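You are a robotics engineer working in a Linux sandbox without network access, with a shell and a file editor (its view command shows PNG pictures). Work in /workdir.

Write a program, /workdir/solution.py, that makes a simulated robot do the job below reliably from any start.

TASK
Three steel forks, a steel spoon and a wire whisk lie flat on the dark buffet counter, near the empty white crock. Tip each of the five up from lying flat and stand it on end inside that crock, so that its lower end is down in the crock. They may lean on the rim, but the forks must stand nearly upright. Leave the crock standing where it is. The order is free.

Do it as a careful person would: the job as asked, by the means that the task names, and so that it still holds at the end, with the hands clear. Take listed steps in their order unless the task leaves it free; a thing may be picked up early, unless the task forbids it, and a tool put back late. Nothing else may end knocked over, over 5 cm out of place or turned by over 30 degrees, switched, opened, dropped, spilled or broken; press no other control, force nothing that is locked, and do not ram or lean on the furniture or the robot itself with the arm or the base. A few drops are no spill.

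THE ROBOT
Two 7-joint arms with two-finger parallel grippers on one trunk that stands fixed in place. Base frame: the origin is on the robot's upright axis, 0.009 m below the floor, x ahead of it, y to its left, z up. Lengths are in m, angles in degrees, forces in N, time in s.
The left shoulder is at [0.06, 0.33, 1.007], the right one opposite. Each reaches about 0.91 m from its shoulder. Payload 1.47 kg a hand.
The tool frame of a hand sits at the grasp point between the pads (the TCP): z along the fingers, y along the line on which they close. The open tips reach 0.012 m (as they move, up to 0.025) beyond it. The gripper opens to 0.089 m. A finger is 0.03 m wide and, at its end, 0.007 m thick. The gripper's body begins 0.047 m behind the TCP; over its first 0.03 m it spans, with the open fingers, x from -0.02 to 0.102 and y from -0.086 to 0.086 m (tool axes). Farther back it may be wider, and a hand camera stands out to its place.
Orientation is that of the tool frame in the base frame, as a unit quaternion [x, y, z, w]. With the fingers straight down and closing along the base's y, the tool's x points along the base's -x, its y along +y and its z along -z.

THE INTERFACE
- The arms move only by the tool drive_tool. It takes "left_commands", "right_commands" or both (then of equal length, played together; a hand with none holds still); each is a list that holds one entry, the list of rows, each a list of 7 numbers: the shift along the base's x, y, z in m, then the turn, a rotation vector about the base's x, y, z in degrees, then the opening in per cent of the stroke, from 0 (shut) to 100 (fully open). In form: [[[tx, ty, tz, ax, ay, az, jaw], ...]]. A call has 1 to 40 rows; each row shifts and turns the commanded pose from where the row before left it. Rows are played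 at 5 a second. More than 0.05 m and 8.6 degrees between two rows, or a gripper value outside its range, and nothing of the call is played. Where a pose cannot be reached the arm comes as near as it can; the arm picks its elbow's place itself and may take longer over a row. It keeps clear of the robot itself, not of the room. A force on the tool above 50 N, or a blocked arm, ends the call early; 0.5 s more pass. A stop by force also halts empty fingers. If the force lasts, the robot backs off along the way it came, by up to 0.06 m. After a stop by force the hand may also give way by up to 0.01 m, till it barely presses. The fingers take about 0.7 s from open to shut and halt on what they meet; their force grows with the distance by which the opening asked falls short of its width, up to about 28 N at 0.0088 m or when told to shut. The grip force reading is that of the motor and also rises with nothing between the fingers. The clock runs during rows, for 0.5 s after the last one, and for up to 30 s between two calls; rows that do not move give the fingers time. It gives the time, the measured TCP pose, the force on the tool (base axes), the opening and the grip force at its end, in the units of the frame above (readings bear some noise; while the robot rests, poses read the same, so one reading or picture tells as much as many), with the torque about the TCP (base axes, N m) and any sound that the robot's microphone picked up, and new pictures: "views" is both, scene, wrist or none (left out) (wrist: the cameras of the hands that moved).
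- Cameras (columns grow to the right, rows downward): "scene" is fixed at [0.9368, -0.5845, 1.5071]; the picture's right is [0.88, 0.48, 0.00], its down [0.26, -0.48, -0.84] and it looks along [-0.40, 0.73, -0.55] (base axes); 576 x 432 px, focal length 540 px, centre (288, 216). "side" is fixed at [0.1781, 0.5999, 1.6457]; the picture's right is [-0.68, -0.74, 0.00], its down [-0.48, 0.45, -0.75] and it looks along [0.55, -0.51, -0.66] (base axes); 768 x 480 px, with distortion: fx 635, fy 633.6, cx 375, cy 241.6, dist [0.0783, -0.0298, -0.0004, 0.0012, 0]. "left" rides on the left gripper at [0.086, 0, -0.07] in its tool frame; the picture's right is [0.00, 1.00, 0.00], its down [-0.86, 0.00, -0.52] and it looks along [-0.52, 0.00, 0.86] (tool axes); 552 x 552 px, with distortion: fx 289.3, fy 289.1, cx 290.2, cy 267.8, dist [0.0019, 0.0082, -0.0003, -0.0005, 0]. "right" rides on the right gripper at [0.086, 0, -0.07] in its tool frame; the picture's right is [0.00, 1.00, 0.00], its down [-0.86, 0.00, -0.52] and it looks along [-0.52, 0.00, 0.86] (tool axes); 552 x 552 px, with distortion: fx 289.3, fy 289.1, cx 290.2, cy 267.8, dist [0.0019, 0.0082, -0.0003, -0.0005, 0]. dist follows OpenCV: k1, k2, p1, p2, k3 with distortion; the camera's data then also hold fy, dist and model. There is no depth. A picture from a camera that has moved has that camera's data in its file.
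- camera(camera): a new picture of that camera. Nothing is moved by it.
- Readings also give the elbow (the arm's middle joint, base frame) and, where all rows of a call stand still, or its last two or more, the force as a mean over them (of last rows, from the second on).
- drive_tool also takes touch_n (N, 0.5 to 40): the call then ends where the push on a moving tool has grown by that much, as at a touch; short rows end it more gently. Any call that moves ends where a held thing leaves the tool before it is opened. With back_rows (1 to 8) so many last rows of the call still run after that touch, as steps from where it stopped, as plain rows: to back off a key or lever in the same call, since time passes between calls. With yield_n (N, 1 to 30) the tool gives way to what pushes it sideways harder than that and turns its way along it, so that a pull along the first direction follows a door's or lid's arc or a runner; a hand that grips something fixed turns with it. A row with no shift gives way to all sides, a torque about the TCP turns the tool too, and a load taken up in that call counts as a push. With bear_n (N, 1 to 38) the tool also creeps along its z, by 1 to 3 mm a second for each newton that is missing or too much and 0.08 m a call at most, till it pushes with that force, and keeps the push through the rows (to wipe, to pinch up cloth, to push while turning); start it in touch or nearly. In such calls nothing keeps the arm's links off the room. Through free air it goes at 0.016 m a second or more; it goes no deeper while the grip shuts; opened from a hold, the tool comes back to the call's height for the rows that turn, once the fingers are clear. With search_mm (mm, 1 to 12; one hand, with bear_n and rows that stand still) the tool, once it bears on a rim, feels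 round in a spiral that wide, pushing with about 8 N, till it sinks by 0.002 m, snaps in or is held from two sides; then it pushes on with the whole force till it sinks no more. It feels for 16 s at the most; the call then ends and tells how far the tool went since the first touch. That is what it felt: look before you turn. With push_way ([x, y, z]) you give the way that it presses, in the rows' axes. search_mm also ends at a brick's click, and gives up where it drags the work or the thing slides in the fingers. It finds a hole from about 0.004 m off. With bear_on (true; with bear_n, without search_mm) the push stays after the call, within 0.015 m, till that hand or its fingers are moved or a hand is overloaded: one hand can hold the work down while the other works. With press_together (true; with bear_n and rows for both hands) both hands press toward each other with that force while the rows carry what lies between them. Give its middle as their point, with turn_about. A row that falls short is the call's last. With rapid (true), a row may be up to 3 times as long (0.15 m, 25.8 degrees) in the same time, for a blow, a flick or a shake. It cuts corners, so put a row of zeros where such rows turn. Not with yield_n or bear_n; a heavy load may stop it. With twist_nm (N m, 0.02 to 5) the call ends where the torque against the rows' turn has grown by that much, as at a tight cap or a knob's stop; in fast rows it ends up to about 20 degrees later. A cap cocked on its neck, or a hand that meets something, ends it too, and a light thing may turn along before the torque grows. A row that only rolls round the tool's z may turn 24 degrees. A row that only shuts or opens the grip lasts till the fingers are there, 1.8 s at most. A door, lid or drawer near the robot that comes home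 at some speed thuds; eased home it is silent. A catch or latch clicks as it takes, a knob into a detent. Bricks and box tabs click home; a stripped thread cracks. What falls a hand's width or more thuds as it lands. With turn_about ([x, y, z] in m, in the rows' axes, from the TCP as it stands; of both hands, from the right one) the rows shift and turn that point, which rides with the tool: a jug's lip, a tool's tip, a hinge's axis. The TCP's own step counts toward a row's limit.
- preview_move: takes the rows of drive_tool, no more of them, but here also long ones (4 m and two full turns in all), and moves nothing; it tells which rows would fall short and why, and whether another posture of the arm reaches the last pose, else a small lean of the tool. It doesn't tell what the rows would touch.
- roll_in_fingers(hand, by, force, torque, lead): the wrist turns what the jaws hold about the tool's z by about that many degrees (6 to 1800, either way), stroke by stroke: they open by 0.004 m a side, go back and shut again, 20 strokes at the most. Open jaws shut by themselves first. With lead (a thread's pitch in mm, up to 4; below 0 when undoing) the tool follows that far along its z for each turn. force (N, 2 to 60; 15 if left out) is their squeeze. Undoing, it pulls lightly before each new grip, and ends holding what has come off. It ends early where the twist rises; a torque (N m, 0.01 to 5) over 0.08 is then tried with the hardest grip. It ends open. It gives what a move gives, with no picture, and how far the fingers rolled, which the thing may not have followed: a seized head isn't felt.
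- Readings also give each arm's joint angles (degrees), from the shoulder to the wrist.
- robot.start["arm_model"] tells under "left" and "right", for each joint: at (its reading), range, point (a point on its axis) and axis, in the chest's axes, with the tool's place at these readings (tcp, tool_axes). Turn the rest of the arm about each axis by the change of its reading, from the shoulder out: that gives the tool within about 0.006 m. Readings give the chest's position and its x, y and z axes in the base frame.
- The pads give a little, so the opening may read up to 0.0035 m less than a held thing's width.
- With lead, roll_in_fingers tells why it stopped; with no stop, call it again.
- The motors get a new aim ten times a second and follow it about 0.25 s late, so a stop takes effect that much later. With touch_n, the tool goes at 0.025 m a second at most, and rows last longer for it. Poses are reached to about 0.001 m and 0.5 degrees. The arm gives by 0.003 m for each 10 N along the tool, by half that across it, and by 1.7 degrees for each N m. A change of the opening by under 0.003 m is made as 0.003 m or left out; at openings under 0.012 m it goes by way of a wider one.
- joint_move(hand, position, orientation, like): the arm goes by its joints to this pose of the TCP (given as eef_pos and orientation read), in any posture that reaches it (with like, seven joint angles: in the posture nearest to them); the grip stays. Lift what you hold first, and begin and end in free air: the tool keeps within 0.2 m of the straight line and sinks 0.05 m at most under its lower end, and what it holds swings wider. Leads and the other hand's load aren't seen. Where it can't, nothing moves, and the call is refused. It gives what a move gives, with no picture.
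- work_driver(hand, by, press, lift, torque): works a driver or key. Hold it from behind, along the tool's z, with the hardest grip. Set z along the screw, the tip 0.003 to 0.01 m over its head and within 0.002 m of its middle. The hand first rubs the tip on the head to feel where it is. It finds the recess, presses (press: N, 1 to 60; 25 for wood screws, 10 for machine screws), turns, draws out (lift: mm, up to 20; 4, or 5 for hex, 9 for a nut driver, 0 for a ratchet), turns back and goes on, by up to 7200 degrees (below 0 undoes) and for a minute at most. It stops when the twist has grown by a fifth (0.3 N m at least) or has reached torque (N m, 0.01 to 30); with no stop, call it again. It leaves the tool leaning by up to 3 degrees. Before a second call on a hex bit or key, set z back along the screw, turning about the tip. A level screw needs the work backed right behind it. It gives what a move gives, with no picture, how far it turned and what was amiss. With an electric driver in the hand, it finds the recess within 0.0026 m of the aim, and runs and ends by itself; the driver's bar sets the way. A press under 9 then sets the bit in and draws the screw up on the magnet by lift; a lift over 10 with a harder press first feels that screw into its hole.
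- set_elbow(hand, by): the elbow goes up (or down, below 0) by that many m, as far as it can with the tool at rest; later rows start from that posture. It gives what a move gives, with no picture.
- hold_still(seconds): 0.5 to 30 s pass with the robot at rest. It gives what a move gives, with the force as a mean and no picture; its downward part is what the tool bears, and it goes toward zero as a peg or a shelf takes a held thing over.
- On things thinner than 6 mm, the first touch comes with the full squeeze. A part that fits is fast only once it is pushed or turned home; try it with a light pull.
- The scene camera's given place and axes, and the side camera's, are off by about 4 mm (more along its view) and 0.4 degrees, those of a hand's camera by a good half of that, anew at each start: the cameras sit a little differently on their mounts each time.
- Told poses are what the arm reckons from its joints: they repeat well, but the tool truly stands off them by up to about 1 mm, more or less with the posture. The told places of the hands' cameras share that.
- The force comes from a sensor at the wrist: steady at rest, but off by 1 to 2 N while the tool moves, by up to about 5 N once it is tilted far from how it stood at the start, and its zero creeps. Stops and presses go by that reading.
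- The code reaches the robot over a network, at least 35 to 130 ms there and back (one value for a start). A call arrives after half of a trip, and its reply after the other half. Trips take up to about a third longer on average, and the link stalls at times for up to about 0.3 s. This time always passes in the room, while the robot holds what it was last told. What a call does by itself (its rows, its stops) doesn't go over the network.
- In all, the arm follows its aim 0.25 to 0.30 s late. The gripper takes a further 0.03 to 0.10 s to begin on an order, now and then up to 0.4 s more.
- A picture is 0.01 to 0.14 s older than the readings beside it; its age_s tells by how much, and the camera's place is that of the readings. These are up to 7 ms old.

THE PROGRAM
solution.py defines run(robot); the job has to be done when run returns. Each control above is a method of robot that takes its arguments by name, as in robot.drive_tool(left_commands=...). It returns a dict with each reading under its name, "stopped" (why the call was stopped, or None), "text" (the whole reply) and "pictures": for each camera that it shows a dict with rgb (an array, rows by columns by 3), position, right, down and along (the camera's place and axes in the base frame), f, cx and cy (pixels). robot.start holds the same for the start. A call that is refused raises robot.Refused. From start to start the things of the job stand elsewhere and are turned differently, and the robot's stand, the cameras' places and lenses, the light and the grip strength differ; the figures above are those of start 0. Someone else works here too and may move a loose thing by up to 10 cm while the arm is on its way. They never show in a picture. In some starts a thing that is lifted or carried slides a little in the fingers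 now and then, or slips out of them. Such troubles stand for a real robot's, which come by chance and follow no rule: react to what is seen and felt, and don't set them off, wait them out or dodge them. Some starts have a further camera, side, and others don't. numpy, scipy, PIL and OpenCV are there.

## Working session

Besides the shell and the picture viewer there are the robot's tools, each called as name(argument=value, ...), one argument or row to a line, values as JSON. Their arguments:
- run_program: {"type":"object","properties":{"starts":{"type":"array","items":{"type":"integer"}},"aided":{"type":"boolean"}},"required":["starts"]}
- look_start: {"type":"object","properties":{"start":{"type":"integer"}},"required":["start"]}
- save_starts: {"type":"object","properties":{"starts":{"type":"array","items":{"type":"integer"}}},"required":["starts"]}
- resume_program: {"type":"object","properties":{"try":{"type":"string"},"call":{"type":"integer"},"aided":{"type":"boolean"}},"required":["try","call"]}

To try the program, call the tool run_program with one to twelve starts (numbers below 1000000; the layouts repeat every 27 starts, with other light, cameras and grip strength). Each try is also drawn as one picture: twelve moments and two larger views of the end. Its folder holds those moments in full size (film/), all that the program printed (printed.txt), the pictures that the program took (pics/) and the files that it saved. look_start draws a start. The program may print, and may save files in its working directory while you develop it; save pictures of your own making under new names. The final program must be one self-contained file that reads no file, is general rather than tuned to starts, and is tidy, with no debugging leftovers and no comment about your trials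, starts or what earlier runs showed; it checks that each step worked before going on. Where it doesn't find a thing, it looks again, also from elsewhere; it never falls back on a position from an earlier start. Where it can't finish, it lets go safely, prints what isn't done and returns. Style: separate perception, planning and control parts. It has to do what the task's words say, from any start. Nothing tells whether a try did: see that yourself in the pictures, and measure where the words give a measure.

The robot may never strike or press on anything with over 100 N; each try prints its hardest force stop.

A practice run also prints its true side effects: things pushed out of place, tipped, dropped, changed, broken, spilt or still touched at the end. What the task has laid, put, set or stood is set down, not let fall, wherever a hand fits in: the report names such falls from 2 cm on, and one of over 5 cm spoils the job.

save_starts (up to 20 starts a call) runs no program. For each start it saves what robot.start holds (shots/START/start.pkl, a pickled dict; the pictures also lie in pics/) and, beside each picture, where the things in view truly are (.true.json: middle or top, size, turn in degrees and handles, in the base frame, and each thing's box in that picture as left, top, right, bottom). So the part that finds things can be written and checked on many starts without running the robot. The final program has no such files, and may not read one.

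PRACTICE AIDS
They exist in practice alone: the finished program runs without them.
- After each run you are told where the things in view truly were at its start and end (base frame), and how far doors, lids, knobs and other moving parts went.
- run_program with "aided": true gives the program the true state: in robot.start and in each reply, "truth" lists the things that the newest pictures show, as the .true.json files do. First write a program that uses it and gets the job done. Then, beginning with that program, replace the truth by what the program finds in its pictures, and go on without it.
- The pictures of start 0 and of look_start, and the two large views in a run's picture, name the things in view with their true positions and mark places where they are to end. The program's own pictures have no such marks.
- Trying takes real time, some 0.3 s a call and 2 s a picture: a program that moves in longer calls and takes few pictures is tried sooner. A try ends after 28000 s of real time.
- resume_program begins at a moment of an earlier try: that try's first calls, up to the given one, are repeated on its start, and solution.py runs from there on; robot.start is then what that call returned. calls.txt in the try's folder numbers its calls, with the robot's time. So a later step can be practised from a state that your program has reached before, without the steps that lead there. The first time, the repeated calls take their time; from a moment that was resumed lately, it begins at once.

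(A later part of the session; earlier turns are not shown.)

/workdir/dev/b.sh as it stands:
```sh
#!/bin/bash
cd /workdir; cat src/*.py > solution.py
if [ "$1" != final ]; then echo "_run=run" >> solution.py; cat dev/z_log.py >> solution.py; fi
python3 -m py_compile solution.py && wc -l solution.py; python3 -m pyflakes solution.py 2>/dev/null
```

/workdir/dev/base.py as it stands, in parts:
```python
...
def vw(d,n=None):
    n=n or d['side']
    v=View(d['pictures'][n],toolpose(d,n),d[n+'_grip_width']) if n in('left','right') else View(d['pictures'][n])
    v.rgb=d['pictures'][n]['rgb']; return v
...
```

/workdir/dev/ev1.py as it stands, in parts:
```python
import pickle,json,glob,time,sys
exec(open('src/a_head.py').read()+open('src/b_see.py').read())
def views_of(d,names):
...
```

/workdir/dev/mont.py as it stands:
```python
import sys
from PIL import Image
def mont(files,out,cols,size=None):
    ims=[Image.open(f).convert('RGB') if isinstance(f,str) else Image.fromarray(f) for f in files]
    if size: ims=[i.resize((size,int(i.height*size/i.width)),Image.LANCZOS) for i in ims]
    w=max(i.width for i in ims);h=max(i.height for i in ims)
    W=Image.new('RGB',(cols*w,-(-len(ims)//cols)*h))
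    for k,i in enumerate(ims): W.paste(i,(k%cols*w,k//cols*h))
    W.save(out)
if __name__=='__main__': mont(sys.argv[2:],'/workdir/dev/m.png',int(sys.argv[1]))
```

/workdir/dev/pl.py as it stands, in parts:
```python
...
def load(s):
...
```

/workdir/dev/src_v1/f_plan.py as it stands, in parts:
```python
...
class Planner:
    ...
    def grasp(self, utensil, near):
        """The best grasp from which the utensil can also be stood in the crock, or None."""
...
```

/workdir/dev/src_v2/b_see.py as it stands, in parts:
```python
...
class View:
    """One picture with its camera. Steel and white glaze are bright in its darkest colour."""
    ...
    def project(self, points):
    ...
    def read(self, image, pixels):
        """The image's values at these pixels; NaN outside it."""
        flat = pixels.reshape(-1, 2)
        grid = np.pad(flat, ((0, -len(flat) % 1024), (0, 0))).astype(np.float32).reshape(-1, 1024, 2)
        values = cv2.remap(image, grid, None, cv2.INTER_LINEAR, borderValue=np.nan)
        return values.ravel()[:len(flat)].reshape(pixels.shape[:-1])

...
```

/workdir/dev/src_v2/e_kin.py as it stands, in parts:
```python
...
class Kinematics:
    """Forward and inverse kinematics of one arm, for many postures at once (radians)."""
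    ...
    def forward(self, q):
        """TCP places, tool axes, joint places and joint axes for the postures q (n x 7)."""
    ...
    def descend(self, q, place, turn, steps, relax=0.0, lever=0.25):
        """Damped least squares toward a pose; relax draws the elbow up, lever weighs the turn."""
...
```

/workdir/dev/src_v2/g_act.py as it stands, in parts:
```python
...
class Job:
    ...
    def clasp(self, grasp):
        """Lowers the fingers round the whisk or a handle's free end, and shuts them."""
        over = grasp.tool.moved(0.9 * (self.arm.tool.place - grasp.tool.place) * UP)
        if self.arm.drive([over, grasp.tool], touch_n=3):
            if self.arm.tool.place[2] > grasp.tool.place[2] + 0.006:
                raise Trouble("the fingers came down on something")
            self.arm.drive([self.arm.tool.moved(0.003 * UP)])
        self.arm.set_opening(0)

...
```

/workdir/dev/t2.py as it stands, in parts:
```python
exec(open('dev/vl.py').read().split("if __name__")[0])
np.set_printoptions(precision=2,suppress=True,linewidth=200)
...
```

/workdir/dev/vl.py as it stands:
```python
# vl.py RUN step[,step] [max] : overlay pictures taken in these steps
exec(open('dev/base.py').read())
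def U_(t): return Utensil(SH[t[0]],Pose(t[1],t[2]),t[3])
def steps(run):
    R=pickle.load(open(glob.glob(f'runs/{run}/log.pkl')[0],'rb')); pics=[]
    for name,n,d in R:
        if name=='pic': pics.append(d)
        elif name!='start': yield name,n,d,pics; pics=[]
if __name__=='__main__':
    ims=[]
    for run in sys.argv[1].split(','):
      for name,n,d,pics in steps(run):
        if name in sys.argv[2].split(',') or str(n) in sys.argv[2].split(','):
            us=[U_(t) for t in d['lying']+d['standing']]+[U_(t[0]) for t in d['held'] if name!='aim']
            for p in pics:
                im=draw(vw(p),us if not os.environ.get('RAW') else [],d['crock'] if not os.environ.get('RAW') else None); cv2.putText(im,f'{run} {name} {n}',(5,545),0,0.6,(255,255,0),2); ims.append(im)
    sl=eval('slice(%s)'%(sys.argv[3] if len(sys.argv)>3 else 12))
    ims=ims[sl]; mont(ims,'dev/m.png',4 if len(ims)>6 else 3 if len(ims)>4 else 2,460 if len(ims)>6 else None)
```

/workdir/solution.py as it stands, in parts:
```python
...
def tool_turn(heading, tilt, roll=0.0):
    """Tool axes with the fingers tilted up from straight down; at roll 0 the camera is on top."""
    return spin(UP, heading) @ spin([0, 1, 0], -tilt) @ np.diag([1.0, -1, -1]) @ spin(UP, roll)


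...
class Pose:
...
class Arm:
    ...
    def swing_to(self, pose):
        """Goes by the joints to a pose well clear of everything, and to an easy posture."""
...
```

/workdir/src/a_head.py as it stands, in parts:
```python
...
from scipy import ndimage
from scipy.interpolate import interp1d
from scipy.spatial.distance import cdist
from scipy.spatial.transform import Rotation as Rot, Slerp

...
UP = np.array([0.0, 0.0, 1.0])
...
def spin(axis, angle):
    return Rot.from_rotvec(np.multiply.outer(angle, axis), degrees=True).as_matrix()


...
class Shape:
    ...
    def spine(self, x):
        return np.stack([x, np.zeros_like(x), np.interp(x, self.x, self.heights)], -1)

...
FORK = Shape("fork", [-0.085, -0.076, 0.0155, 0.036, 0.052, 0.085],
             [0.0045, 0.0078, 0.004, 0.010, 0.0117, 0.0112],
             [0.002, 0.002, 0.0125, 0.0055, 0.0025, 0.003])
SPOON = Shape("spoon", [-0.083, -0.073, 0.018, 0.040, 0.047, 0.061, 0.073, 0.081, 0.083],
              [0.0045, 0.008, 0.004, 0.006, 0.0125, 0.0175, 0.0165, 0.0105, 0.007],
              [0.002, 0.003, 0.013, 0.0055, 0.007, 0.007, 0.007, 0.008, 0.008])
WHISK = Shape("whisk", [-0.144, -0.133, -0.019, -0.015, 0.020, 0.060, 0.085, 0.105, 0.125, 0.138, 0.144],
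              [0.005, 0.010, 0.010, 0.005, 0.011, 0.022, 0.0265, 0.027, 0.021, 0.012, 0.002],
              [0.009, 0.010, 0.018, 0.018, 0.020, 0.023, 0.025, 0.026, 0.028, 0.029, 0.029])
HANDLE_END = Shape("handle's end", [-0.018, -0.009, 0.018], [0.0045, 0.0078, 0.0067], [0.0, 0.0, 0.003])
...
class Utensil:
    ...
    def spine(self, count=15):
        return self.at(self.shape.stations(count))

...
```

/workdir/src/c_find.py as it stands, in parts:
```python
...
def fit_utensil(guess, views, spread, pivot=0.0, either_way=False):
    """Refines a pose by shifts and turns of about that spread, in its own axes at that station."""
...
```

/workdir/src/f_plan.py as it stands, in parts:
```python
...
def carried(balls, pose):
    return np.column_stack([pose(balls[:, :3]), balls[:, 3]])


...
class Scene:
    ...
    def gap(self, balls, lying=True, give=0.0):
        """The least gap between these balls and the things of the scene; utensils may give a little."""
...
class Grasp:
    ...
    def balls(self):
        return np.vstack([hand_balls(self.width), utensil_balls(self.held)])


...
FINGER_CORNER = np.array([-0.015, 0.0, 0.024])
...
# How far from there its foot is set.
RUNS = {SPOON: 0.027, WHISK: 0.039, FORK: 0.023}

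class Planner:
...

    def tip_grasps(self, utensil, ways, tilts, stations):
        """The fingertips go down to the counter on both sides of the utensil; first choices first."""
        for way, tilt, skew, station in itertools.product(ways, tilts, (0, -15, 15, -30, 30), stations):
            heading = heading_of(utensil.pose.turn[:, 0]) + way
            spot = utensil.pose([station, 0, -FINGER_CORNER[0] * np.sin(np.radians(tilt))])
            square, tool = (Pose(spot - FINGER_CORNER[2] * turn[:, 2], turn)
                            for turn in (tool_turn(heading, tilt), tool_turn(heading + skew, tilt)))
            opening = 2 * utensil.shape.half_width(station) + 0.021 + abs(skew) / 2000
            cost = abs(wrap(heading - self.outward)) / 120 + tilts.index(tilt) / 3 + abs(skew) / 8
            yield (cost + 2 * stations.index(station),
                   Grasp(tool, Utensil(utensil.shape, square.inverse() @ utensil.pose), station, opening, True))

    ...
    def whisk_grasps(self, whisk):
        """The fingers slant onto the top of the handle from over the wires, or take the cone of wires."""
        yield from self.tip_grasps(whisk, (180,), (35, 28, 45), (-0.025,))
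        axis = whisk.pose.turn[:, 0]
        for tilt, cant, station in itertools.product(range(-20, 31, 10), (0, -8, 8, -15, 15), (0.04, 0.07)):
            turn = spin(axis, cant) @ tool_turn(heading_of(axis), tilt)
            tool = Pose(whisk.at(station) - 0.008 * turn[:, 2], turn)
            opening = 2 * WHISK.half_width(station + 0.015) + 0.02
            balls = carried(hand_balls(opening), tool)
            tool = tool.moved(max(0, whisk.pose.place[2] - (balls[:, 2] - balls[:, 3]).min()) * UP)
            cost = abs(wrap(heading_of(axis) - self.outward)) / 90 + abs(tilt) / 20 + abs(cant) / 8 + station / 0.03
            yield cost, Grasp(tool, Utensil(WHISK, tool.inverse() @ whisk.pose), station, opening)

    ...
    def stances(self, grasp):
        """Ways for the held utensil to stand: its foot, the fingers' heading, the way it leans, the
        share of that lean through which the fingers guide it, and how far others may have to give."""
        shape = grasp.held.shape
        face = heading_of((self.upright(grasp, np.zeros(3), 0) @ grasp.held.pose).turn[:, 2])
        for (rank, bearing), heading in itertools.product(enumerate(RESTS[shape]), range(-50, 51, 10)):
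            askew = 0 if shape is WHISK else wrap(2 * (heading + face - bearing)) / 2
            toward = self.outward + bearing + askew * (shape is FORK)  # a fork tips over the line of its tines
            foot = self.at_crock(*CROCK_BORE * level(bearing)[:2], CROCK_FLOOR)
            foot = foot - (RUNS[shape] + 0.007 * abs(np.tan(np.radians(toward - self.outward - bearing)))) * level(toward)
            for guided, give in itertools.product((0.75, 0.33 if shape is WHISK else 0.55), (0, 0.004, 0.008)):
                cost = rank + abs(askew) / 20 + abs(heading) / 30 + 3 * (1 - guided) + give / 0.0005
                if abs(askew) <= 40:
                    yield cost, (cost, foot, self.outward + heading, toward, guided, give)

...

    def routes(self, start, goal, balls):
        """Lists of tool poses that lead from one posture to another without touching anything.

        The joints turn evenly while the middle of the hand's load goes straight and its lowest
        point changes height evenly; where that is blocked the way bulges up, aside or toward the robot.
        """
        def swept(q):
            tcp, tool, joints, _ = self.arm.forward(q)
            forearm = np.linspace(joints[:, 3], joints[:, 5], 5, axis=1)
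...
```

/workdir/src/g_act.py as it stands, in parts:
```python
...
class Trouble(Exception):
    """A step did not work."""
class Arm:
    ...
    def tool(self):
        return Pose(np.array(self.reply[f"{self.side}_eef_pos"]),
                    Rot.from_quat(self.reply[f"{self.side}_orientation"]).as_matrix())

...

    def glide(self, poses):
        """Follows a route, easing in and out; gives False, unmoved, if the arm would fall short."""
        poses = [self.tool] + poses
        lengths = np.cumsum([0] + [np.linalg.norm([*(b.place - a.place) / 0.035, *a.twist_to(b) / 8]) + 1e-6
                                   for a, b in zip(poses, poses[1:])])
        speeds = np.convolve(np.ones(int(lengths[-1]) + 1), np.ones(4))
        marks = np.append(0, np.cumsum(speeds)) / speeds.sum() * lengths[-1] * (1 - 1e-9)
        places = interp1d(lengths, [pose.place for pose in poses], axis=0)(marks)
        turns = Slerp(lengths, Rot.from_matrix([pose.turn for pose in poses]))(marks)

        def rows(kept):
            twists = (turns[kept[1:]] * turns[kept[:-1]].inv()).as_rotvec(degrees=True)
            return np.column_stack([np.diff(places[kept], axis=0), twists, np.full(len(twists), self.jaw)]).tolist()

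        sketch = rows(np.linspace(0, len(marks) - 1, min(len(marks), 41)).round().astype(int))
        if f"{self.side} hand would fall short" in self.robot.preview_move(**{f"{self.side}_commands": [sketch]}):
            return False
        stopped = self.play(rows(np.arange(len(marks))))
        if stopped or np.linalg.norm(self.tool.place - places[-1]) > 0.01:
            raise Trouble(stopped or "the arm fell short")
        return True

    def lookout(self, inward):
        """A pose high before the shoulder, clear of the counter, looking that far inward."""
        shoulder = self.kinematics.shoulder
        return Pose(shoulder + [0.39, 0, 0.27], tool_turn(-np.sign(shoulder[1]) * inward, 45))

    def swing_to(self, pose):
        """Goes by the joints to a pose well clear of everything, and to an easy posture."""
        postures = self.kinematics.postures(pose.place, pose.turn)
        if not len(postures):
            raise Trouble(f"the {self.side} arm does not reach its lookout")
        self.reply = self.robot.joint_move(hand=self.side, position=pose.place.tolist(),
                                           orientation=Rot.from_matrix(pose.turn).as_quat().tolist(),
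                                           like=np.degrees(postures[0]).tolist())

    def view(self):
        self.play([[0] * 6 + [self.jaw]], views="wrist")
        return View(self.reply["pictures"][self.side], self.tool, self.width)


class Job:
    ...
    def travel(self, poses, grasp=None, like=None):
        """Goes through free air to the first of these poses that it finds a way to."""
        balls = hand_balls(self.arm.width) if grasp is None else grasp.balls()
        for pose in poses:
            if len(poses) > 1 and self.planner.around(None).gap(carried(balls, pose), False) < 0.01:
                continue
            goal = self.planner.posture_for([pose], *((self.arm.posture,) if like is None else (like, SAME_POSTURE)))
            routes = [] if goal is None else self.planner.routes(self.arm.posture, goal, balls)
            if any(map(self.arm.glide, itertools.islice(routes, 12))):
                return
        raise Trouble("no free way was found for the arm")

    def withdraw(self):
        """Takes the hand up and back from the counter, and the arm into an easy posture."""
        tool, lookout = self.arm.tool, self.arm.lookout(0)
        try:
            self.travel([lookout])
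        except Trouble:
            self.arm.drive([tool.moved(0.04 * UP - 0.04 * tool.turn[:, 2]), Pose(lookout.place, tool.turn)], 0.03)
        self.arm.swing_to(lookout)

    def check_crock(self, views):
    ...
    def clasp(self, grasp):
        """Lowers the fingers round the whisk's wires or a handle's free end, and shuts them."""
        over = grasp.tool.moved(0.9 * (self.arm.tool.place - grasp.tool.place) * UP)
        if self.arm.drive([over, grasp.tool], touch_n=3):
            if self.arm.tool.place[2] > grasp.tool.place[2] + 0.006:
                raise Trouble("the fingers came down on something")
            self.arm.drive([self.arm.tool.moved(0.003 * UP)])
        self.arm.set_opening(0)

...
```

```bash
cd /workdir && grep -n '^# pick w' runs/020_start6/printed.txt; awk '/^# confirm/{c++} c==1' runs/020_start6/printed.txt | grep -v '^# PREVIEW' | grep -v '^      0 ' | cut -c1-190 | head -70; python3 -c "
import pickle;d=pickle.load(open('shots/0/start.pkl','rb'));print(d['arm_model']['left']['range'],d['arm_model']['right']['range'])"
```

```text
98:# pick w [0.743, 0.355, 0.846] 152 s0.77 aim 0.66 st -0.025 w 0.0216 [4 0 2] t7
156:# pick w [0.743, 0.355, 0.846] 152 s0.76 aim 0.67 st -0.025 w 0.0221 [2 1 2] t0
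# confirm [-45, -40, 12, 75, 8, 0] dz 0 0.79, [0 0 0] crock [-0.4,  0.2,  0. ], 0.75 s[ 2  0 -1] t82
      75 drive l {} t 147.8 [0.7539, 0.3503, 0.9341] F [-0.3, 0.1, 0.2] w 0.0888 q [-137, -52, 109, 91, 86, 62, -78]  
      76 drive l {'views': 'wrist'} t 148.6 [0.7539, 0.3499, 0.934] F [-0.3, 0.1, 0.1] w 0.0888 q [-137, -52, 109, 92, 86, 62, -78]  
      77 drive l {} t 150.8 [0.7539, 0.35, 0.9341] F [-0.2, 0.1, 0.2] w 0.0417 q [-137, -52, 109, 92, 86, 62, -78]  
      78 drive l {'touch_n': 3} t 154.8 [0.7539, 0.3502, 0.8837] F [-0.4, 0.0, 0.1] w 0.0417 q [-138, -55, 113, 93, 91, 60, -82]  
      79 drive l {'touch_n': 1.5} t 157.9 [0.7536, 0.3504, 0.8737] F [-0.1, 0.0, 0.9] w 0.0417 q [-139, -55, 115, 93, 92, 58, -83]  stopped in row 12 (left hand): the force on the tool chang
      80 drive l {'bear_n': 2} t 160.1 [0.7535, 0.3498, 0.8747] F [1.5, -0.5, 2.9] w 0.0216 q [-139, -55, 115, 94, 92, 58, -83]  
      81 drive l {} t 161.3 [0.7531, 0.3502, 0.8772] F [-0.2, -0.1, -0.6] w 0.0216 q [-139, -55, 114, 94, 91, 58, -83]  
      82 drive l {} t 162.8 [0.7538, 0.3492, 0.9048] F [0.0, 0.3, -0.3] w 0.0216 q [-138, -53, 112, 93, 89, 60, -80]  
# pick w [0.743, 0.355, 0.846] 152 s0.77 aim 0.66 st -0.025 w 0.0216 [4 0 2] t7
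      98 drive l {} t 171.9 [0.6667, 0.0848, 1.0106] F [-0.4, 0.3, -0.2] w 0.0216 q [-140, -13, 158, 118, -36, -1, -138]  
      112 drive l {} t 180.2 [0.7502, 0.3486, 0.904] F [-0.2, -0.1, -0.5] w 0.0216 q [-176, -76, 100, 34, -76, -77, 120]  
      113 drive l {'touch_n': 2.5} t 182.4 [0.7538, 0.349, 0.8754] F [-0.4, 0.0, -0.6] w 0.0216 q [-174, -78, 100, 37, -74, -75, 118]  
      114 drive l {} t 183.8 [0.7537, 0.3492, 0.8753] F [-0.4, 0.0, 0.1] w 0.0412 q [-174, -78, 100, 37, -74, -75, 118]  
      115 drive l {} t 184.9 [0.7523, 0.349, 0.8971] F [-0.1, 0.1, 0.2] w 0.0412 q [-176, -77, 99, 33, -75, -76, 121]  
Looking again: no free way was found for the arm
      116 drive l {} t 186.9 [0.7524, 0.3489, 0.897] F [-0.2, 0.0, 0.2] w 0.0885 q [-176, -77, 99, 33, -75, -76, 121]  
      118 drive l {} t 194.3 [0.5681, 0.336, 1.0659] F [-0.2, 0.0, 0.2] w 0.0885 q [-120, -25, 88, 103, -120, -59, 115]  
      119 drive l {'views': 'wrist'} t 195.1 [0.5683, 0.3357, 1.0659] F [-0.4, 0.2, 0.4] w 0.0885 q [-119, -25, 88, 103, -120, -59, 115]  
      121 drive l {} t 199.2 [0.5581, 0.1361, 1.0666] F [-0.2, 0.0, 0.2] w 0.0885 q [30, -15, -11, 138, -31, 10, 32]  
      122 drive l {'views': 'wrist'} t 200.1 [0.5581, 0.1361, 1.0665] F [-0.3, 0.0, 0.1] w 0.0885 q [30, -15, -11, 138, -31, 10, 32]  
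      124 drive l {} t 202.6 [0.5492, -0.0241, 1.0657] F [-0.5, 0.1, 0.4] w 0.0885 q [36, 2, 3, 113, -27, 33, 43]  
      125 drive l {'views': 'wrist'} t 203.4 [0.5494, -0.0236, 1.0657] F [-0.5, 0.2, 0.3] w 0.0885 q [36, 1, 3, 113, -27, 33, 42]  
# survey crock [0.813  0.1273 0.8462] edge 0.235 -3 w [0.742, 0.353, 0.846] 151 s0.76 | f [0.67, 0.234, 0.846] -8 s0.89 | f [0.646, 0.092, 0.846] -4 s0.84 | f [0.65, 0.162, 0.846] -4 s0.74
      127 drive l {} t 212.0 [0.7524, 0.3472, 0.9352] F [-0.6, 0.0, 0.2] w 0.0885 q [-2, 28, -4, 96, 40, 32, -63]  
      128 drive l {'views': 'wrist'} t 212.8 [0.7521, 0.3472, 0.9353] F [-0.5, -0.1, 0.3] w 0.0885 q [-2, 28, -4, 96, 40, 32, -63]  
      129 drive l {} t 214.7 [0.7522, 0.3472, 0.9348] F [-0.5, 0.1, 0.4] w 0.0412 q [-2, 28, -4, 96, 40, 32, -63]  
      130 drive l {'touch_n': 3} t 219.1 [0.7526, 0.3498, 0.8827] F [-0.4, 0.3, 0.3] w 0.0412 q [-3, 32, -1, 97, 44, 27, -67]  
      131 drive l {'touch_n': 1.5} t 222.1 [0.7529, 0.3503, 0.8736] F [-0.4, 0.3, 0.9] w 0.0412 q [-4, 33, 0, 97, 45, 26, -68]  stopped in row 12 (left hand): the force on the tool changed b
      132 drive l {'bear_n': 2} t 224.3 [0.7527, 0.3504, 0.8745] F [-0.9, 2.2, 2.9] w 0.0221 q [-4, 33, 0, 97, 45, 26, -68]  
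      133 drive l {} t 225.7 [0.7527, 0.3499, 0.8765] F [-0.4, 0.4, -0.5] w 0.0221 q [-4, 33, 0, 97, 44, 26, -68]  
      134 drive l {} t 227.2 [0.753, 0.3507, 0.905] F [-0.5, 0.3, -0.5] w 0.0221 q [-3, 30, -2, 97, 42, 29, -65]  
# pick w [0.743, 0.355, 0.846] 152 s0.76 aim 0.67 st -0.025 w 0.0221 [2 1 2] t0
      136 drive l {} t 233.1 [0.7269, 0.3063, 1.0104] F [-0.6, 0.3, -0.3] w 0.0221 q [-54, 25, 55, 115, -30, 2, -176]  
      138 drive l {} t 236.3 [0.8118, 0.1341, 1.1287] F [-0.4, 0.2, -0.5] w 0.0221 q [-19, 38, 49, 73, -48, 32, -154]  
      139 drive r {'views': 'wrist'} t 237.2 [0.5458, -0.3191, 1.2689] F [1.0, -1.3, -0.7] w 0.0888 q [-20, -8, -6, 99, 64, 89, -91]  
# inspect True crock [-0.8,  2.4,  0. ], 0.6 score 0.00 shift [-0. -0.  0] turn [0. 0. 0] err [-1  1 -2] t86
      140 drive l {'touch_n': 2} t 243.3 [0.8149, 0.1362, 0.9953] F [-0.2, 0.3, -0.3] w 0.0221 q [-16, 43, 38, 83, -58, 16, -142]  
      141 drive l {'touch_n': 1.5} t 246.8 [0.8146, 0.1366, 0.9835] F [-0.4, 0.2, 0.3] w 0.0221 q [-16, 43, 37, 83, -60, 15, -141]  stopped in row 14 (left hand): the force on the tool chang
      142 drive l {} t 247.6 [0.8146, 0.1367, 0.9839] F [-0.5, 0.4, -0.4] w 0.0221 q [-16, 43, 37, 83, -60, 15, -141]  
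      143 drive l {'touch_n': 1.2} t 249.0 [0.8213, 0.139, 0.986] F [-0.6, 0.0, -0.5] w 0.0221 q [-17, 46, 41, 80, -55, 20, -147]  
      144 drive l {} t 250.4 [0.8213, 0.1392, 0.9861] F [-0.6, 0.2, 0.0] w 0.0297 q [-18, 46, 42, 80, -54, 20, -147]  
      145 drive l {} t 253.5 [0.7401, 0.1647, 1.0648] F [-0.4, 0.6, 0.1] w 0.0297 q [-36, 26, 56, 101, -44, 19, -151]  
      146 drive l {} t 255.1 [0.7401, 0.1643, 1.0647] F [-0.3, 0.4, 0.2] w 0.0888 q [-36, 26, 56, 101, -44, 19, -151]  
      148 drive l {} t 260.9 [0.6956, 0.2314, 1.0662] F [-0.4, 0.3, 0.2] w 0.0888 q [-56, 13, 69, 116, 43, 9, -62]  
      149 drive l {'views': 'wrist'} t 261.7 [0.6958, 0.2311, 1.0665] F [-0.4, 0.3, 0.2] w 0.0888 q [-56, 13, 69, 116, 43, 9, -62]  
      151 drive l {} t 264.5 [0.6601, 0.0972, 1.0663] F [-0.4, 0.3, 0.4] w 0.0888 q [-6, 7, 30, 113, -70, 21, 79]  
      152 drive l {'views': 'wrist'} t 265.3 [0.6599, 0.0971, 1.0662] F [-0.3, 0.3, 0.4] w 0.0888 q [-6, 7, 30, 113, -70, 21, 79]  
[[-175.0, 175.0], [-116.0, 118.0], [-175.0, 175.0], [-3.0, 181.0], [-175.0, 175.0], [-95.0, 178.0], [-175.0, 175.0]] [[-175.0, 175.0], [-116.0, 118.0], [-175.0, 175.0], [-3.0, 181.0], [-175.0, 175.0], [-95.0, 178.0], [-175.0, 175.0]]
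```

```bash
cd /workdir && grep -h -B1 ' joint ' runs/020_start{6,8,16}/printed.txt | grep -v '^      0 ' | grep -v PREVIEW | cut -c1-170 | head -40; grep -h '^      7[0-5] ' runs/020_start6/printed.txt | cut -c1-170
```

```text
      1 joint l {} t 3.1 [0.4502, 0.3303, 1.2768] F [-0.3, -0.3, 0.0] w 0.0888 q [4, -41, -8, 120, 14, 60, -27]  
--
      2 drive l {'views': 'wrist'} t 3.9 [0.4501, 0.3301, 1.2766] F [-0.2, -0.3, 0.0] w 0.0888 q [4, -41, -8, 120, 14, 60, -27]  
      3 joint r {} t 7.0 [0.4497, -0.3303, 1.2768] F [0.0, -1.2, -0.4] w 0.0888 q [3, -41, -8, 120, 14, 60, -27]  
      4 drive r {'views': 'wrist'} t 7.9 [0.4499, -0.3299, 1.277] F [0.0, -0.9, -0.4] w 0.0888 q [3, -41, -8, 120, 14, 60, -27]  
      5 joint r {} t 10.4 [0.5458, -0.3193, 1.2688] F [1.0, -1.3, -0.5] w 0.0888 q [-20, -8, -6, 99, 64, 89, -91]  
--
# pick w [0.743, 0.355, 0.846] 152 s0.77 aim 0.66 st -0.025 w 0.0216 [4 0 2] t7
--
--
--
      280 drive l {} t 505.2 [0.4497, 0.3305, 1.2769] F [-0.2, 0.1, 0.3] w 0.0888 q [-28, -45, 15, 121, 23, 60, -17]  
      281 joint l {} t 506.6 [0.4501, 0.3301, 1.2764] F [-0.3, 0.5, 0.4] w 0.0888 q [0, -43, 0, 122, 0, 56, 0]  
--
      1 joint l {} t 2.8 [0.4499, 0.3308, 1.2771] F [-0.4, -0.2, 0.7] w 0.0888 q [2, -41, -7, 119, 14, 60, -27]  
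--
      2 drive l {'views': 'wrist'} t 3.7 [0.45, 0.3303, 1.2773] F [-0.4, -0.1, 0.7] w 0.0888 q [2, -41, -7, 119, 14, 60, -27]  
      3 joint r {} t 7.8 [0.4499, -0.33, 1.2775] F [0.1, -0.3, 0.0] w 0.0888 q [3, -41, -8, 119, 14, 60, -27]  
      4 drive r {'views': 'wrist'} t 8.7 [0.4499, -0.33, 1.2775] F [-0.1, 0.0, 0.1] w 0.0888 q [3, -41, -8, 119, 14, 60, -27]  
      5 joint l {} t 11.2 [0.6364, 0.0726, 1.2844] F [1.0, -1.2, 0.9] w 0.0888 q [-4, 23, 12, 60, 59, 84, -80]  
--
      209 drive r {} t 397.1 [0.4491, -0.3295, 1.2774] F [-0.6, 0.1, 0.0] w 0.0888 q [48, -50, -22, 119, -38, 67, 29]  
      210 joint r {} t 398.9 [0.4501, -0.3301, 1.2773] F [0.2, -0.1, 0.0] w 0.0888 q [0, -43, 0, 122, 0, 56, 0]  
--
      281 drive r {} t 531.8 [0.4505, -0.3297, 1.2767] F [-0.3, 0.0, -0.1] w 0.0888 q [46, -49, -22, 119, -37, 66, 28]  
      282 joint r {} t 533.5 [0.4504, -0.3301, 1.2766] F [-0.2, -0.2, 0.1] w 0.0888 q [0, -43, 0, 122, 0, 56, 0]  
--
      294 drive r {} t 554.1 [0.4499, -0.3306, 1.2769] F [0.1, 0.1, 0.2] w 0.0888 q [16, -44, -9, 122, -14, 57, 10]  
      295 joint r {} t 555.3 [0.4499, -0.3299, 1.2771] F [-0.2, -0.1, 0.1] w 0.0888 q [0, -43, 0, 122, 0, 56, 0]  
--
      307 drive r {} t 576.0 [0.4499, -0.3303, 1.2768] F [-0.2, 0.0, 0.3] w 0.0888 q [9, -43, -5, 122, -8, 56, 6]  
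      308 joint r {} t 577.0 [0.45, -0.33, 1.2769] F [0.0, -0.2, 0.0] w 0.0888 q [0, -43, 0, 122, 0, 56, 0]  
--
      320 drive r {} t 597.2 [0.4498, -0.3295, 1.2767] F [-0.1, -0.5, 0.3] w 0.0888 q [13, -43, -7, 122, -10, 57, 8]  
      321 joint r {} t 598.4 [0.4501, -0.3301, 1.2771] F [0.1, -0.2, 0.3] w 0.0888 q [0, -43, 0, 122, 0, 56, 0]  
--
      333 drive r {} t 618.7 [0.4496, -0.3298, 1.2772] F [0.0, -0.1, 0.1] w 0.0888 q [17, -44, -9, 122, -14, 57, 10]  
      334 joint r {} t 619.9 [0.4501, -0.3301, 1.277] F [0.0, -0.4, 0.2] w 0.0888 q [0, -43, 0, 122, 0, 56, 0]  
--
      1 joint l {} t 3.2 [0.4499, 0.3295, 1.2772] F [-1.0, -0.2, 0.9] w 0.0888 q [4, -41, -8, 120, 14, 60, -27]  
      70 drive l {'views': 'wrist'} t 138.3 [0.6967, 0.2316, 1.0665] F [-0.3, 0.0, 0.4] w 0.0888 q [-101, -37, 90, 112, 97, 51, -83]  
      72 drive l {} t 142.8 [0.6593, 0.0961, 1.0661] F [-0.2, 0.1, 0.1] w 0.0888 q [-79, -54, 89, 112, 73, 24, -22]  
      73 drive l {'views': 'wrist'} t 143.6 [0.6587, 0.0958, 1.0662] F [-0.4, 0.1, 0.1] w 0.0888 q [-79, -54, 89, 112, 73, 24, -22]  
      75 drive l {} t 147.8 [0.7539, 0.3503, 0.9341] F [-0.3, 0.1, 0.2] w 0.0888 q [-137, -52, 109, 91, 86, 62, -78]  
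```

```bash
cd /workdir && rm -rf dev/src_v3 && cp -r src dev/src_v3 && cat src/*.py > solution.py && cat >> solution.py <<'E'

def run(robot):
    import pickle
    arm=Arm(robot,'left'); Q=[(0,arm.posture)]
    for pose in (Pose(np.array([0.72,0.3,1.08]),tool_turn(70,30)),Pose(np.array([0.62,-0.05,1.08]),tool_turn(-40,50))):
        arm.swing_to(pose); Q.append((arm.reply['time'],arm.posture)); print(arm.reply['text'][:200])
    pickle.dump((Q,robot.start),open('q.pkl','wb'))
E
```

```text
(no output)
```

run_program(
  starts=[0],
  aided=true,
)

```text
start 0: the program ran to its end; ended at 8 s after 2 calls; force stops 0; side effects: none; picture: runs/021_start0/film.png
truly, at the start (base frame, m): fork middle [0.743, -0.01, 0.866], turned -2.0 degrees; fork middle [0.702, 0.076, 0.866], turned -3.0 degrees; fork middle [0.706, 0.146, 0.866], turned -3.0 degrees; spoon middle [0.725, -0.112, 0.866], turned 20.0 degrees; cutlery crock middle [0.882, 0.067, 0.927], turned -3.0 degrees; whisk middle [0.762, 0.301, 0.886], turned -149.0 degrees
truly, at the end (base frame, m): fork middle [0.743, -0.01, 0.866], turned -2.0 degrees; fork middle [0.702, 0.076, 0.866], turned -3.0 degrees; fork middle [0.706, 0.146, 0.866], turned -3.0 degrees; spoon middle [0.725, -0.112, 0.866], turned 20.0 degrees; cutlery crock middle [0.882, 0.067, 0.927], turned -3.0 degrees; whisk middle [0.762, 0.301, 0.886], turned -149.0 degrees; bread loaf middle [0.743, -0.288, 0.923], turned -90.0 degrees; serving tongs middle [0.639, -0.365, 0.902], turned -89.0 degrees; cereal-side toaster cancel button middle [0.869, -0.263, 0.897], slid to -0.0 (shut 0.0, open 0.002); bread board middle [0.688, -0.374, 0.873], turned -89.0 degrees; cereal-side toaster browning dial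 middle [0.862, -0.323, 0.897], turned to 100.0 degrees (shut 0.0, open 250.0); granola dispenser knob middle [1.024, 0.029, 1.059], turned to -0.0 degrees (shut 0.0, open 360.0)
truly, parts that move: milk jug lid turns from 0 (shut) to 85 (open) degrees: -0 at the start, -0 to -0 on the way, -0 at the end; oat rings dispenser knob turns from 0 (shut) to 360 (open) degrees: -0 at the start, -0 to -0 on the way, -0 at the end; corn flakes dispenser knob turns from 0 (shut) to 360 (open) degrees: -0 at the start, -0 to -0 on the way, -0 at the end; granola dispenser knob turns from 0 (shut) to 360 (open) degrees: -0 at the start, -0 to -0 on the way, -0 at the end; cereal cabinet drawer slides from 0 (shut) to 400 (open) mm: 0 at the start, 0 to 0 on the way, 0 at the end; cereal-side toaster cancel button slides from 0 (shut) to 2 (open) mm: -0 at the start, -0 to -0 on the way, -0 at the end; cereal-side toaster browning dial turns from 0 (shut) to 250 (open) degrees: 100 at the start, 100 to 100 on the way, 100 at the end
time: 5.2
left_eef_pos: [0.7196, 0.3001, 1.08]
left_orientation: [0.792, 0.554, 0.211, -0.149]
left_force: [0.0, -0.2, -0.8]
left_moment: [0.04, -0.04, -0.03]
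left_grip_width: 0.0887
left_finger_force
time: 8.1
left_eef_pos: [0.6199, -0.05, 1.0796]
left_orientation: [0.852, -0.31, 0.397, 0.144]
left_force: [-0.1, -0.2, -0.4]
left_moment: [0.02, -0.03, 0.08]
left_grip_width: 0.0887
left_finger_force
```

```bash
cd /workdir && ls runs/021_start0/film; cat runs/021_start0/calls.txt | cut -c1-200; cat > dev/j1.py <<'E'
exec(open('dev/base.py').read())
Q,st=pickle.load(open('runs/021_start0/q.pkl','rb')); print([(t,np.degrees(q).round()) for t,q in Q])
k=Kinematics(st,'left'); ims=[]
for f in sorted(glob.glob('runs/021_start0/film/*'))[:12]:
    im=cv2.imread(f)[...,::-1].copy(); v=View(st['pictures']['scene' if im.shape[1]==576 else 'side'])
    for (a,b),col in zip(zip(Q,Q[1:]),((255,0,0),(0,255,0))):
        for p in v.project(k.forward(np.linspace(a[1],b[1],40))[0]): cv2.circle(im,tuple(p.astype(int).tolist()),2,col,-1)
    ims.append(im)
mont(ims,'dev/m.png',4,460)
E
python3 dev/j1.py
```

```text
00_0s.png
01_0s.png
02_0s.png
03_5s.png
04_5s.png
05_5s.png
06_5s.png
07_5s.png
08_5s.png
09_8s.png
10_8s.png
11_8s.png
1 5.2 s joint_move
2 8.1 s joint_move
[(0, array([  64.,  -18.,  -24.,   85.,   -8.,  111., -142.])), (5.2, array([ 17.,  37.,  -7.,  54., -25.,  86.,  82.])), (8.1, array([ 30.,  10.,   5., 109.,  17.,  11., -21.]))]
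```

View /workdir/dev/m.png

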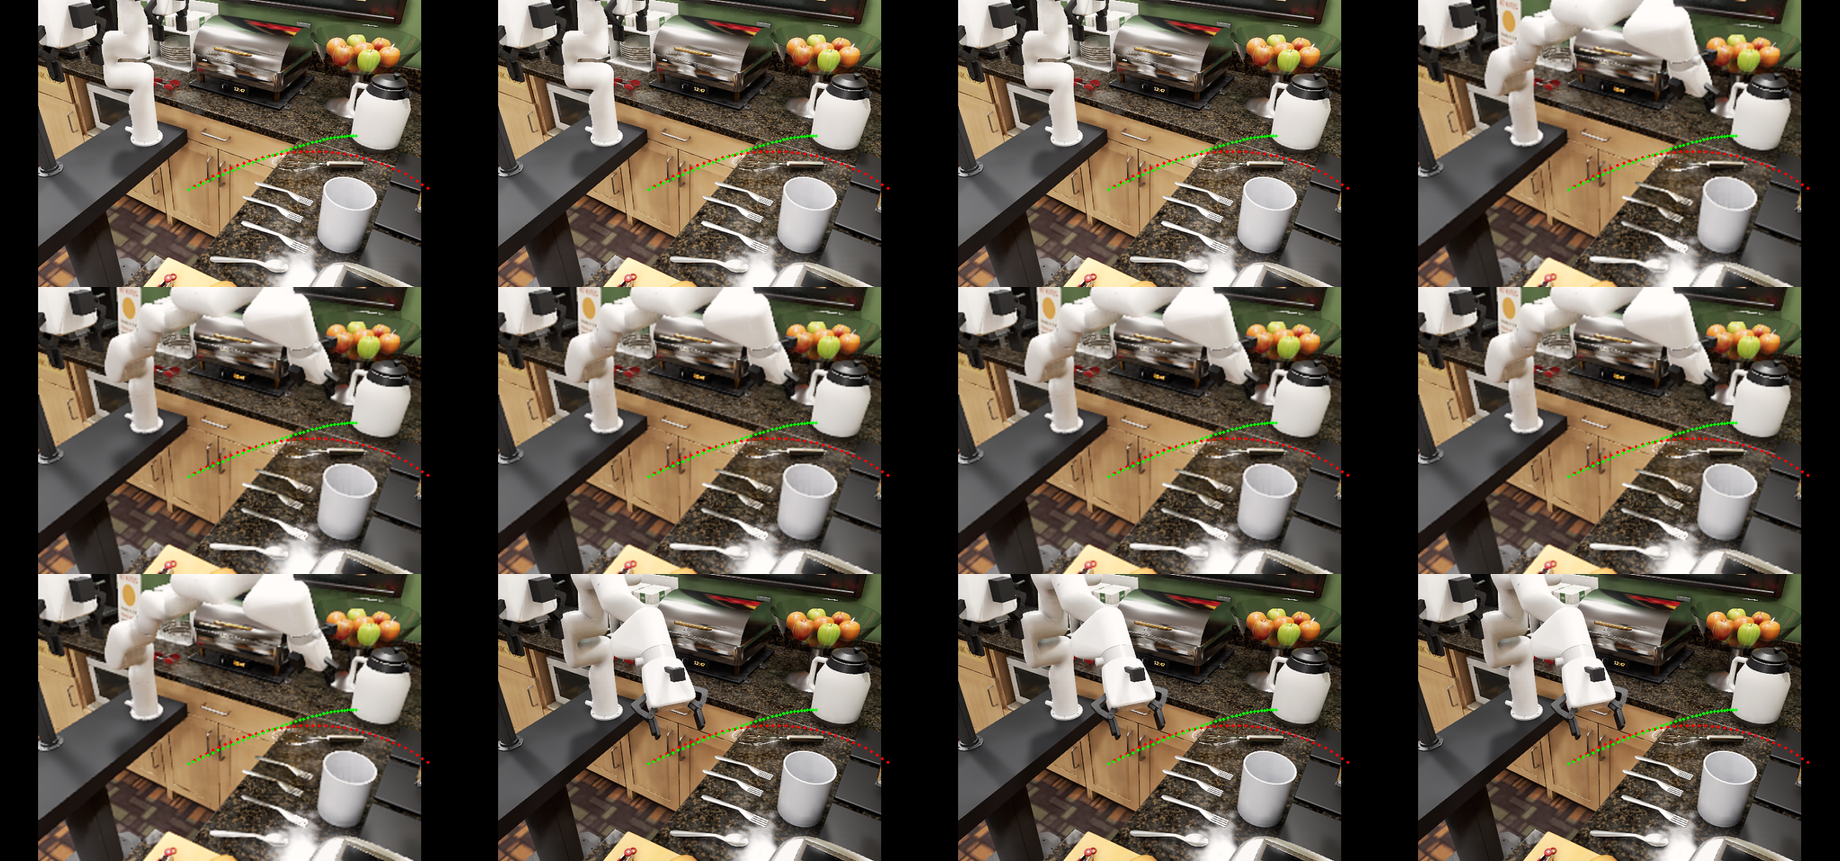

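```bash
cd /workdir && cat > dev/ed.py <<'E'
def sub(f,a,b,n=1):
    p='/workdir/src/'+f if '/' not in f else f; s=open(p).read()
    assert s.count(a)==n,(f,a,s.count(a)); open(p,'w').write(s.replace(a,b))
def between(f,a,b,new):
    p='/workdir/src/'+f if '/' not in f else f; s=open(p).read(); i=s.index(a); j=s.index(b,i) if b else len(s)
    open(p,'w').write(s[:i]+new+s[j:])
E
cat > /tmp/e.py <<'E'
exec(open('/workdir/dev/ed.py').read())
sub('a_head.py','from scipy.interpolate import interp1d\n','')
sub('a_head.py',' as Rot, Slerp',' as Rot')
between('f_plan.py','    def routes(self',None,'''    def sweep(self, postures, balls):
        """For each posture: the middle of the hand's load on the plan, and its lowest height."""
        centres = np.array([Pose(*tool)(balls[:, :3]) for tool in zip(*self.arm.forward(postures)[:2])])
        return np.column_stack([centres[..., :2].mean(1), (centres[..., 2] - balls[:, 3]).min(1)])

    def gaps(self, postures, balls):
        """For each posture: the gap that the hand's load and the forearm leave to the scene."""
        for tcp, turn, joints, _ in zip(*self.arm.forward(postures)):
            forearm = np.column_stack([np.linspace(joints[3], joints[5], 5), [0.06] * 5])
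            yield self.scene.gap(np.vstack([carried(balls, Pose(tcp, turn)), forearm]))

    def stops(self, way, balls, margin):
        """As few postures of the way as keep to it when the joints turn evenly from one to the next."""
        wanted = self.sweep(way, balls)
        leeway = np.column_stack([np.full((len(way), 2), 0.1), (wanted[:, 2] - self.scene.crock[2]).clip(0.003, 0.03)])
        for count in range(len(way), 1, -1):
            leg = np.linspace(way[0], way[count - 1], count)
            if ((np.abs(self.sweep(leg, balls) - wanted[:count]) < leeway[:count]).all()
                    and all(gap > margin for gap in self.gaps(leg, balls))):
                break
        return [leg[-1]] + (self.stops(way[count - 1:], balls, margin) if count < len(way) else [])

    def route(self, start, goal, balls):
        """Postures that lead to the goal without touching anything, or None.

        The joints turn evenly while the middle of the hand's load goes straight and its lowest
        point changes height evenly; where that is blocked the way bulges up, aside or toward the robot.
        """
        ends, count = np.array([start, goal]), 25
        margin = min(0.015, *self.gaps(ends, balls)) - 0.003
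        straight = np.linspace(*self.sweep(ends, balls), count)
        bulges = itertools.product((0, -0.05, -0.1, -0.16), (0, 0.06, -0.06, 0.12, -0.12), (0, 0.03, 0.08, 0.15))
        for bulge in sorted(bulges, key=np.linalg.norm):
            way = np.linspace(start, goal, count)
            wanted = straight + np.outer(np.sin(np.linspace(0, np.pi, count)), spin(UP, self.outward) @ bulge)
            for _ in range(3):
                tcp, turn = self.arm.forward(way)[:2]
                way[1:-1] = self.arm.descend(way, tcp + wanted - self.sweep(way, balls), turn, 4, lever=0.05)[0][1:-1]
            if all(gap > margin for gap in self.gaps(way, balls)):
                return self.stops(way, balls, margin)
        return None
''')
between('g_act.py','    def glide(self','    def lookout','''    def swing(self, postures):
        """Goes by the joints from posture to posture."""
        for posture, place, turn in zip(postures, *self.kinematics.forward(np.array(postures))[:2]):
            self.reply = self.robot.joint_move(hand=self.side, position=place.tolist(),
                                               orientation=Rot.from_matrix(turn).as_quat().tolist(),
                                               like=np.degrees(posture).tolist())
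            if self.reply["stopped"] or np.linalg.norm(self.tool.place - place) > 0.01:
                raise Trouble(self.reply["stopped"] or "the arm fell short")

''')
between('g_act.py','    def swing_to(self','    def view','''    def swing_to(self, pose):
        """Goes to a pose well clear of everything, in an easy posture."""
        postures = self.kinematics.postures(pose.place, pose.turn)
        if not len(postures):
            raise Trouble(f"the {self.side} arm does not reach its lookout")
        self.swing(postures[:1])

''')
sub('g_act.py','''            routes = [] if goal is None else self.planner.routes(self.arm.posture, goal, balls)
            if any(map(self.arm.glide, itertools.islice(routes, 12))):
                return
''','''            route = goal is not None and self.planner.route(self.arm.posture, goal, balls)
            if route:
                return self.arm.swing(route)
''')
sub('g_act.py','''0.03)
        self.arm.swing_to(lookout)''','''0.03)
            self.arm.swing_to(lookout)''')
sub('f_plan.py','''    def tip_grasps(self, utensil, ways, tilts, stations):
        """The fingertips go down to the counter on both sides of the utensil; first choices first."""''','''    def tip_grasps(self, utensil, ways, tilts, stations, height=0.0):
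        """The fingertips go down to that height on both sides of the utensil; first choices first."""''')
sub('f_plan.py','[station, 0, -FINGER_CORNER[0]','[station, 0, height - FINGER_CORNER[0]')
sub('f_plan.py','station, opening, True))','station, opening, not height))')
sub('f_plan.py','(180,), (35, 28, 45), (-0.025,))','(180,), (38, 32), (-0.036,), 0.009)')
sub('f_plan.py','askew = 0 if shape is WHISK else','askew = 0 if grasp.by_wires else')
sub('f_plan.py','askew * (shape is FORK)  # a fork tips over the line of its tines','askew * (shape is not SPOON)  # only the spoon rolls on its foot')
sub('f_plan.py','WHISK: 0.039','WHISK: 0.037')
sub('f_plan.py','(0.75, 0.33 if shape is WHISK else 0.55)','(0.75, 0.55)')
sub('g_act.py','round the whisk\'s wires or a handle\'s free end','round the whisk or a handle\'s free end')
E
python3 /tmp/e.py && dev/b.sh && (python3 dev/pl.py $(seq 0 2 26) > /tmp/a & python3 dev/pl.py $(seq 1 2 26) > /tmp/b; wait; sort -n /tmp/a /tmp/b)
```

```text
1294 solution.py
```

```bash
cd /workdir && sleep 5; cat /tmp/a /tmp/b; python3 dev/pl.py 0 1; ls -la /tmp/a /tmp/b
```

```text
0 s>6 S38[-45,-10,10,55,8,0] C0[45,0,13,75,0,0] f>7 F38[180,0,8,75,8,0] f>2 F38[119,-20,8,75,8,0] f>3 F38[-119,20,8,75,8,0]
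1 s>6 S38[-45,-40,12,75,8,0] W38[48,40,13,75,0,0] f>6 F38[125,-50,8,75,8,0] f>3 F45[180,0,8,75,8,0] f>2 F38[-125,50,8,75,8,0]cat: /tmp/a: No such file or directory
cat: /tmp/b: No such file or directory
ls: cannot access '/tmp/a': No such file or directory
ls: cannot access '/tmp/b': No such file or directory
```

```bash
cd /workdir && echo true >> dev/b.sh; export OMP_NUM_THREADS=1 OPENBLAS_NUM_THREADS=1; (python3 dev/pl.py $(seq 2 2 26) > /tmp/a & python3 dev/pl.py $(seq 3 2 26) > /tmp/b; wait; sort -n /tmp/a /tmp/b | sed 's/F[0-9]*\[[^]]*,0\]/F/g')
```

```text
2 s>10 S45[-45,-40,12,75,8,0] C0[45,0,13,75,0,0] f>3 F f>2 F f>4 F
3 s>10 S45[-45,-40,12,75,0,0] C0[45,0,13,75,0,0] f>4 F f>5 F f>10 F
4 f>5 s>15 S45[-45,-40,12,75,0,0] C19[45,-20,13,75,16,0] F f>2 F f>3 F
5 s>5 S45[-45,-40,12,75,8,0] W38[48,40,13,75,0,0] f>5 F f>5 F f>15 F
6 s>4 S45[-45,-40,12,75,0,0] W38[48,40,13,75,0,0] f>4 F f>5 F f>6 F
7 s>5 S45[-45,-40,12,75,0,0] C0[45,0,13,75,0,0] f>5 F f>2 F f>3 F
8 s>13 S45[-45,-40,12,75,0,0] C10[45,-20,13,75,0,0] f>5 F f>2 F f>13 F
9 s>9 S45[-45,-40,12,75,0,0] C0[45,0,13,75,0,0] f>2 F f>2 F f>3 F
10 s>8 S45[-45,-40,12,75,0,0] W38[48,40,13,75,0,0] f>4 F f>4 F f>9 F
11 s>12 S45[-45,-40,12,75,0,0] C0[45,0,13,75,0,0] f>9 F f>3 F f>3 F
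12 s>12 S38[-45,-40,12,75,0,0] C0[45,0,13,75,0,0] f>3 F f>3 F f>3 F
13 s>33 S38[-45,-40,12,75,0,0] C0[45,0,13,75,0,0] f>3 F f>2 F f>5 F
14 s>3 S38[-45,-40,12,75,0,0] C20[45,-20,13,75,8,0] f>11 F f>2 F f>3 F
15 s>2 S45[-45,-40,12,75,0,0] C0[45,0,13,75,0,0] f>9 F f>3 F f>3 F
16 s>6 S45[-45,-40,12,75,0,0] C0[45,0,13,75,0,0] f>4 F f>2 F f>3 F
17 s>8 S45[-45,-40,12,75,0,0] W38[48,40,13,75,0,0] f>8 F f>3 F f>3 F
18 s>6 S45[-45,-40,12,75,0,0] C0[45,0,13,75,0,0] f>3 F f>4 F f>6 F
19 s>12 S45[-45,-40,12,75,0,0] C0[45,0,13,75,0,0] f>3 F f>3 F f>3 F
20 s>11 S45[-45,-40,12,75,0,0] W38[48,40,13,75,0,0] f>3 F f>3 F f>3 F
21 s>2 S38[-45,-40,12,75,0,0] W38[48,40,13,75,0,0] f>3 F f>2 F f>3 F
22 s>13 S38[-45,-40,12,75,0,0] C0[45,0,13,75,0,0] f>3 F f>2 F f>7 F
23 s>6 S45[-45,-40,12,75,0,0] C0[45,0,13,75,0,0] f>2 F f>2 F f>3 F
24 s>10 S45[-45,-40,12,75,0,0] C0[45,0,13,75,0,0] f>12 F f>3 F f>6 F
25 s>4 S45[-45,-40,12,75,0,0] W38[48,40,13,75,0,0] f>8 F f>2 F f>3 F
26 s>12 S45[-45,-40,12,75,0,0] C0[45,0,13,75,0,0] f>3 F f>2 F f>3 F
```

```bash
cd /workdir && cat > dev/t4.py <<'E'
exec(open('dev/vl.py').read().split("if __name__")[0])
import copy
np.set_printoptions(precision=2,suppress=True,linewidth=200)
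def stub(u): return Utensil(HANDLE_END,u.pose@Pose(u.shape.spine(u.shape.x[0])-HANDLE_END.spine(HANDLE_END.x[0]),np.eye(3)))
def change(v,b,place):
    corners=place+0.05*np.array([[-1,-1],[-1,1],[1,1],[1,-1]])@v.axes[:2]
    H=cv2.getPerspectiveTransform(*(np.float32(w.project(corners)) for w in (b,v)))
    d=copy.copy(v); d.blurred={}
    old=cv2.warpPerspective(b.shine,H,v.shine.shape[::-1])
    d.shine=np.abs(cv2.GaussianBlur(v.shine-old,(0,0),0.7))*float(os.environ.get('G',2))
    return d
ims=[]
for run in sorted(glob.glob('runs/%s*'%sys.argv[1])):
    C=[(d,[vw(p) for p in pics[-2:]]) for name,n,d,pics in steps(run[5:]) if name=='confirm']
    allu=[U_(d['standing'][-1]) for d,_ in C]
    for i,(d,V) in enumerate(C):
        if i<1: continue
        D=[change(v,b,d['crock']+0.135*UP) for v,b in zip(V,C[i-1][1])]
        sc=[fit_utensil(stub(u),D,np.array([0.003,0.005,0.003,12,0,2])).score if u.shape is not WHISK else np.nan for u in allu]
        print(run[14:],i,'pos %.2f'%sc[i],'neg',np.array(sc[:i]+sc[i+1:]))
        if allu[i].shape is FORK:
          for v in D[:1]:
            c=v.project(d['crock']+0.14*UP); R=90
            for im in (v.rgb,np.repeat((v.shine*255).clip(0,255).astype(np.uint8)[...,None],3,2)):
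                ims.append(cv2.resize(cv2.getRectSubPix(im,(2*R,2*R),tuple(map(float,c))),(250,250)))
mont(ims[:36],'dev/m.png',6,None)
E
python3 dev/t4.py 020
```

```text
0 1 pos nan neg [0.45 0.38 0.38 0.48]
0 2 pos 0.71 neg [0.4   nan 0.19 0.22]
0 3 pos 0.78 neg [0.25  nan 0.32 0.22]
0 4 pos 0.88 neg [0.2   nan 0.43 0.29]
16 1 pos nan neg [0.47 0.46 0.54 0.35]
16 2 pos 0.69 neg [0.44  nan 0.51 0.14]
16 3 pos 0.77 neg [0.38  nan 0.34 0.35]
16 4 pos 0.69 neg [0.38  nan 0.3  0.49]
2 1 pos nan neg [0.21 0.39 0.67 0.36]
2 2 pos 0.73 neg [0.22  nan 0.37 0.19]
2 3 pos 0.80 neg [0.41  nan 0.32 0.24]
2 4 pos 0.82 neg [0.24  nan 0.44 0.26]
5 1 pos nan neg [0.46 0.16 0.41 0.3 ]
5 2 pos 0.68 neg [0.22  nan 0.27 0.15]
5 3 pos 0.61 neg [0.1   nan 0.26 0.26]
5 4 pos 0.44 neg [0.25  nan 0.33 0.19]
6 1 pos nan neg [0.5  0.36 0.31 0.52]
6 2 pos 0.81 neg [0.46  nan 0.23 0.16]
6 3 pos 0.75 neg [0.35  nan 0.48 0.2 ]
6 4 pos 0.74 neg [0.36  nan 0.49 0.37]
8 1 pos 0.78 neg [0.31 0.2  0.21  nan]
8 2 pos 0.79 neg [0.32 0.65 0.2   nan]
8 3 pos 0.66 neg [0.19 0.35 0.42  nan]
8 4 pos nan neg [0.36 0.63 0.66 0.55]
```

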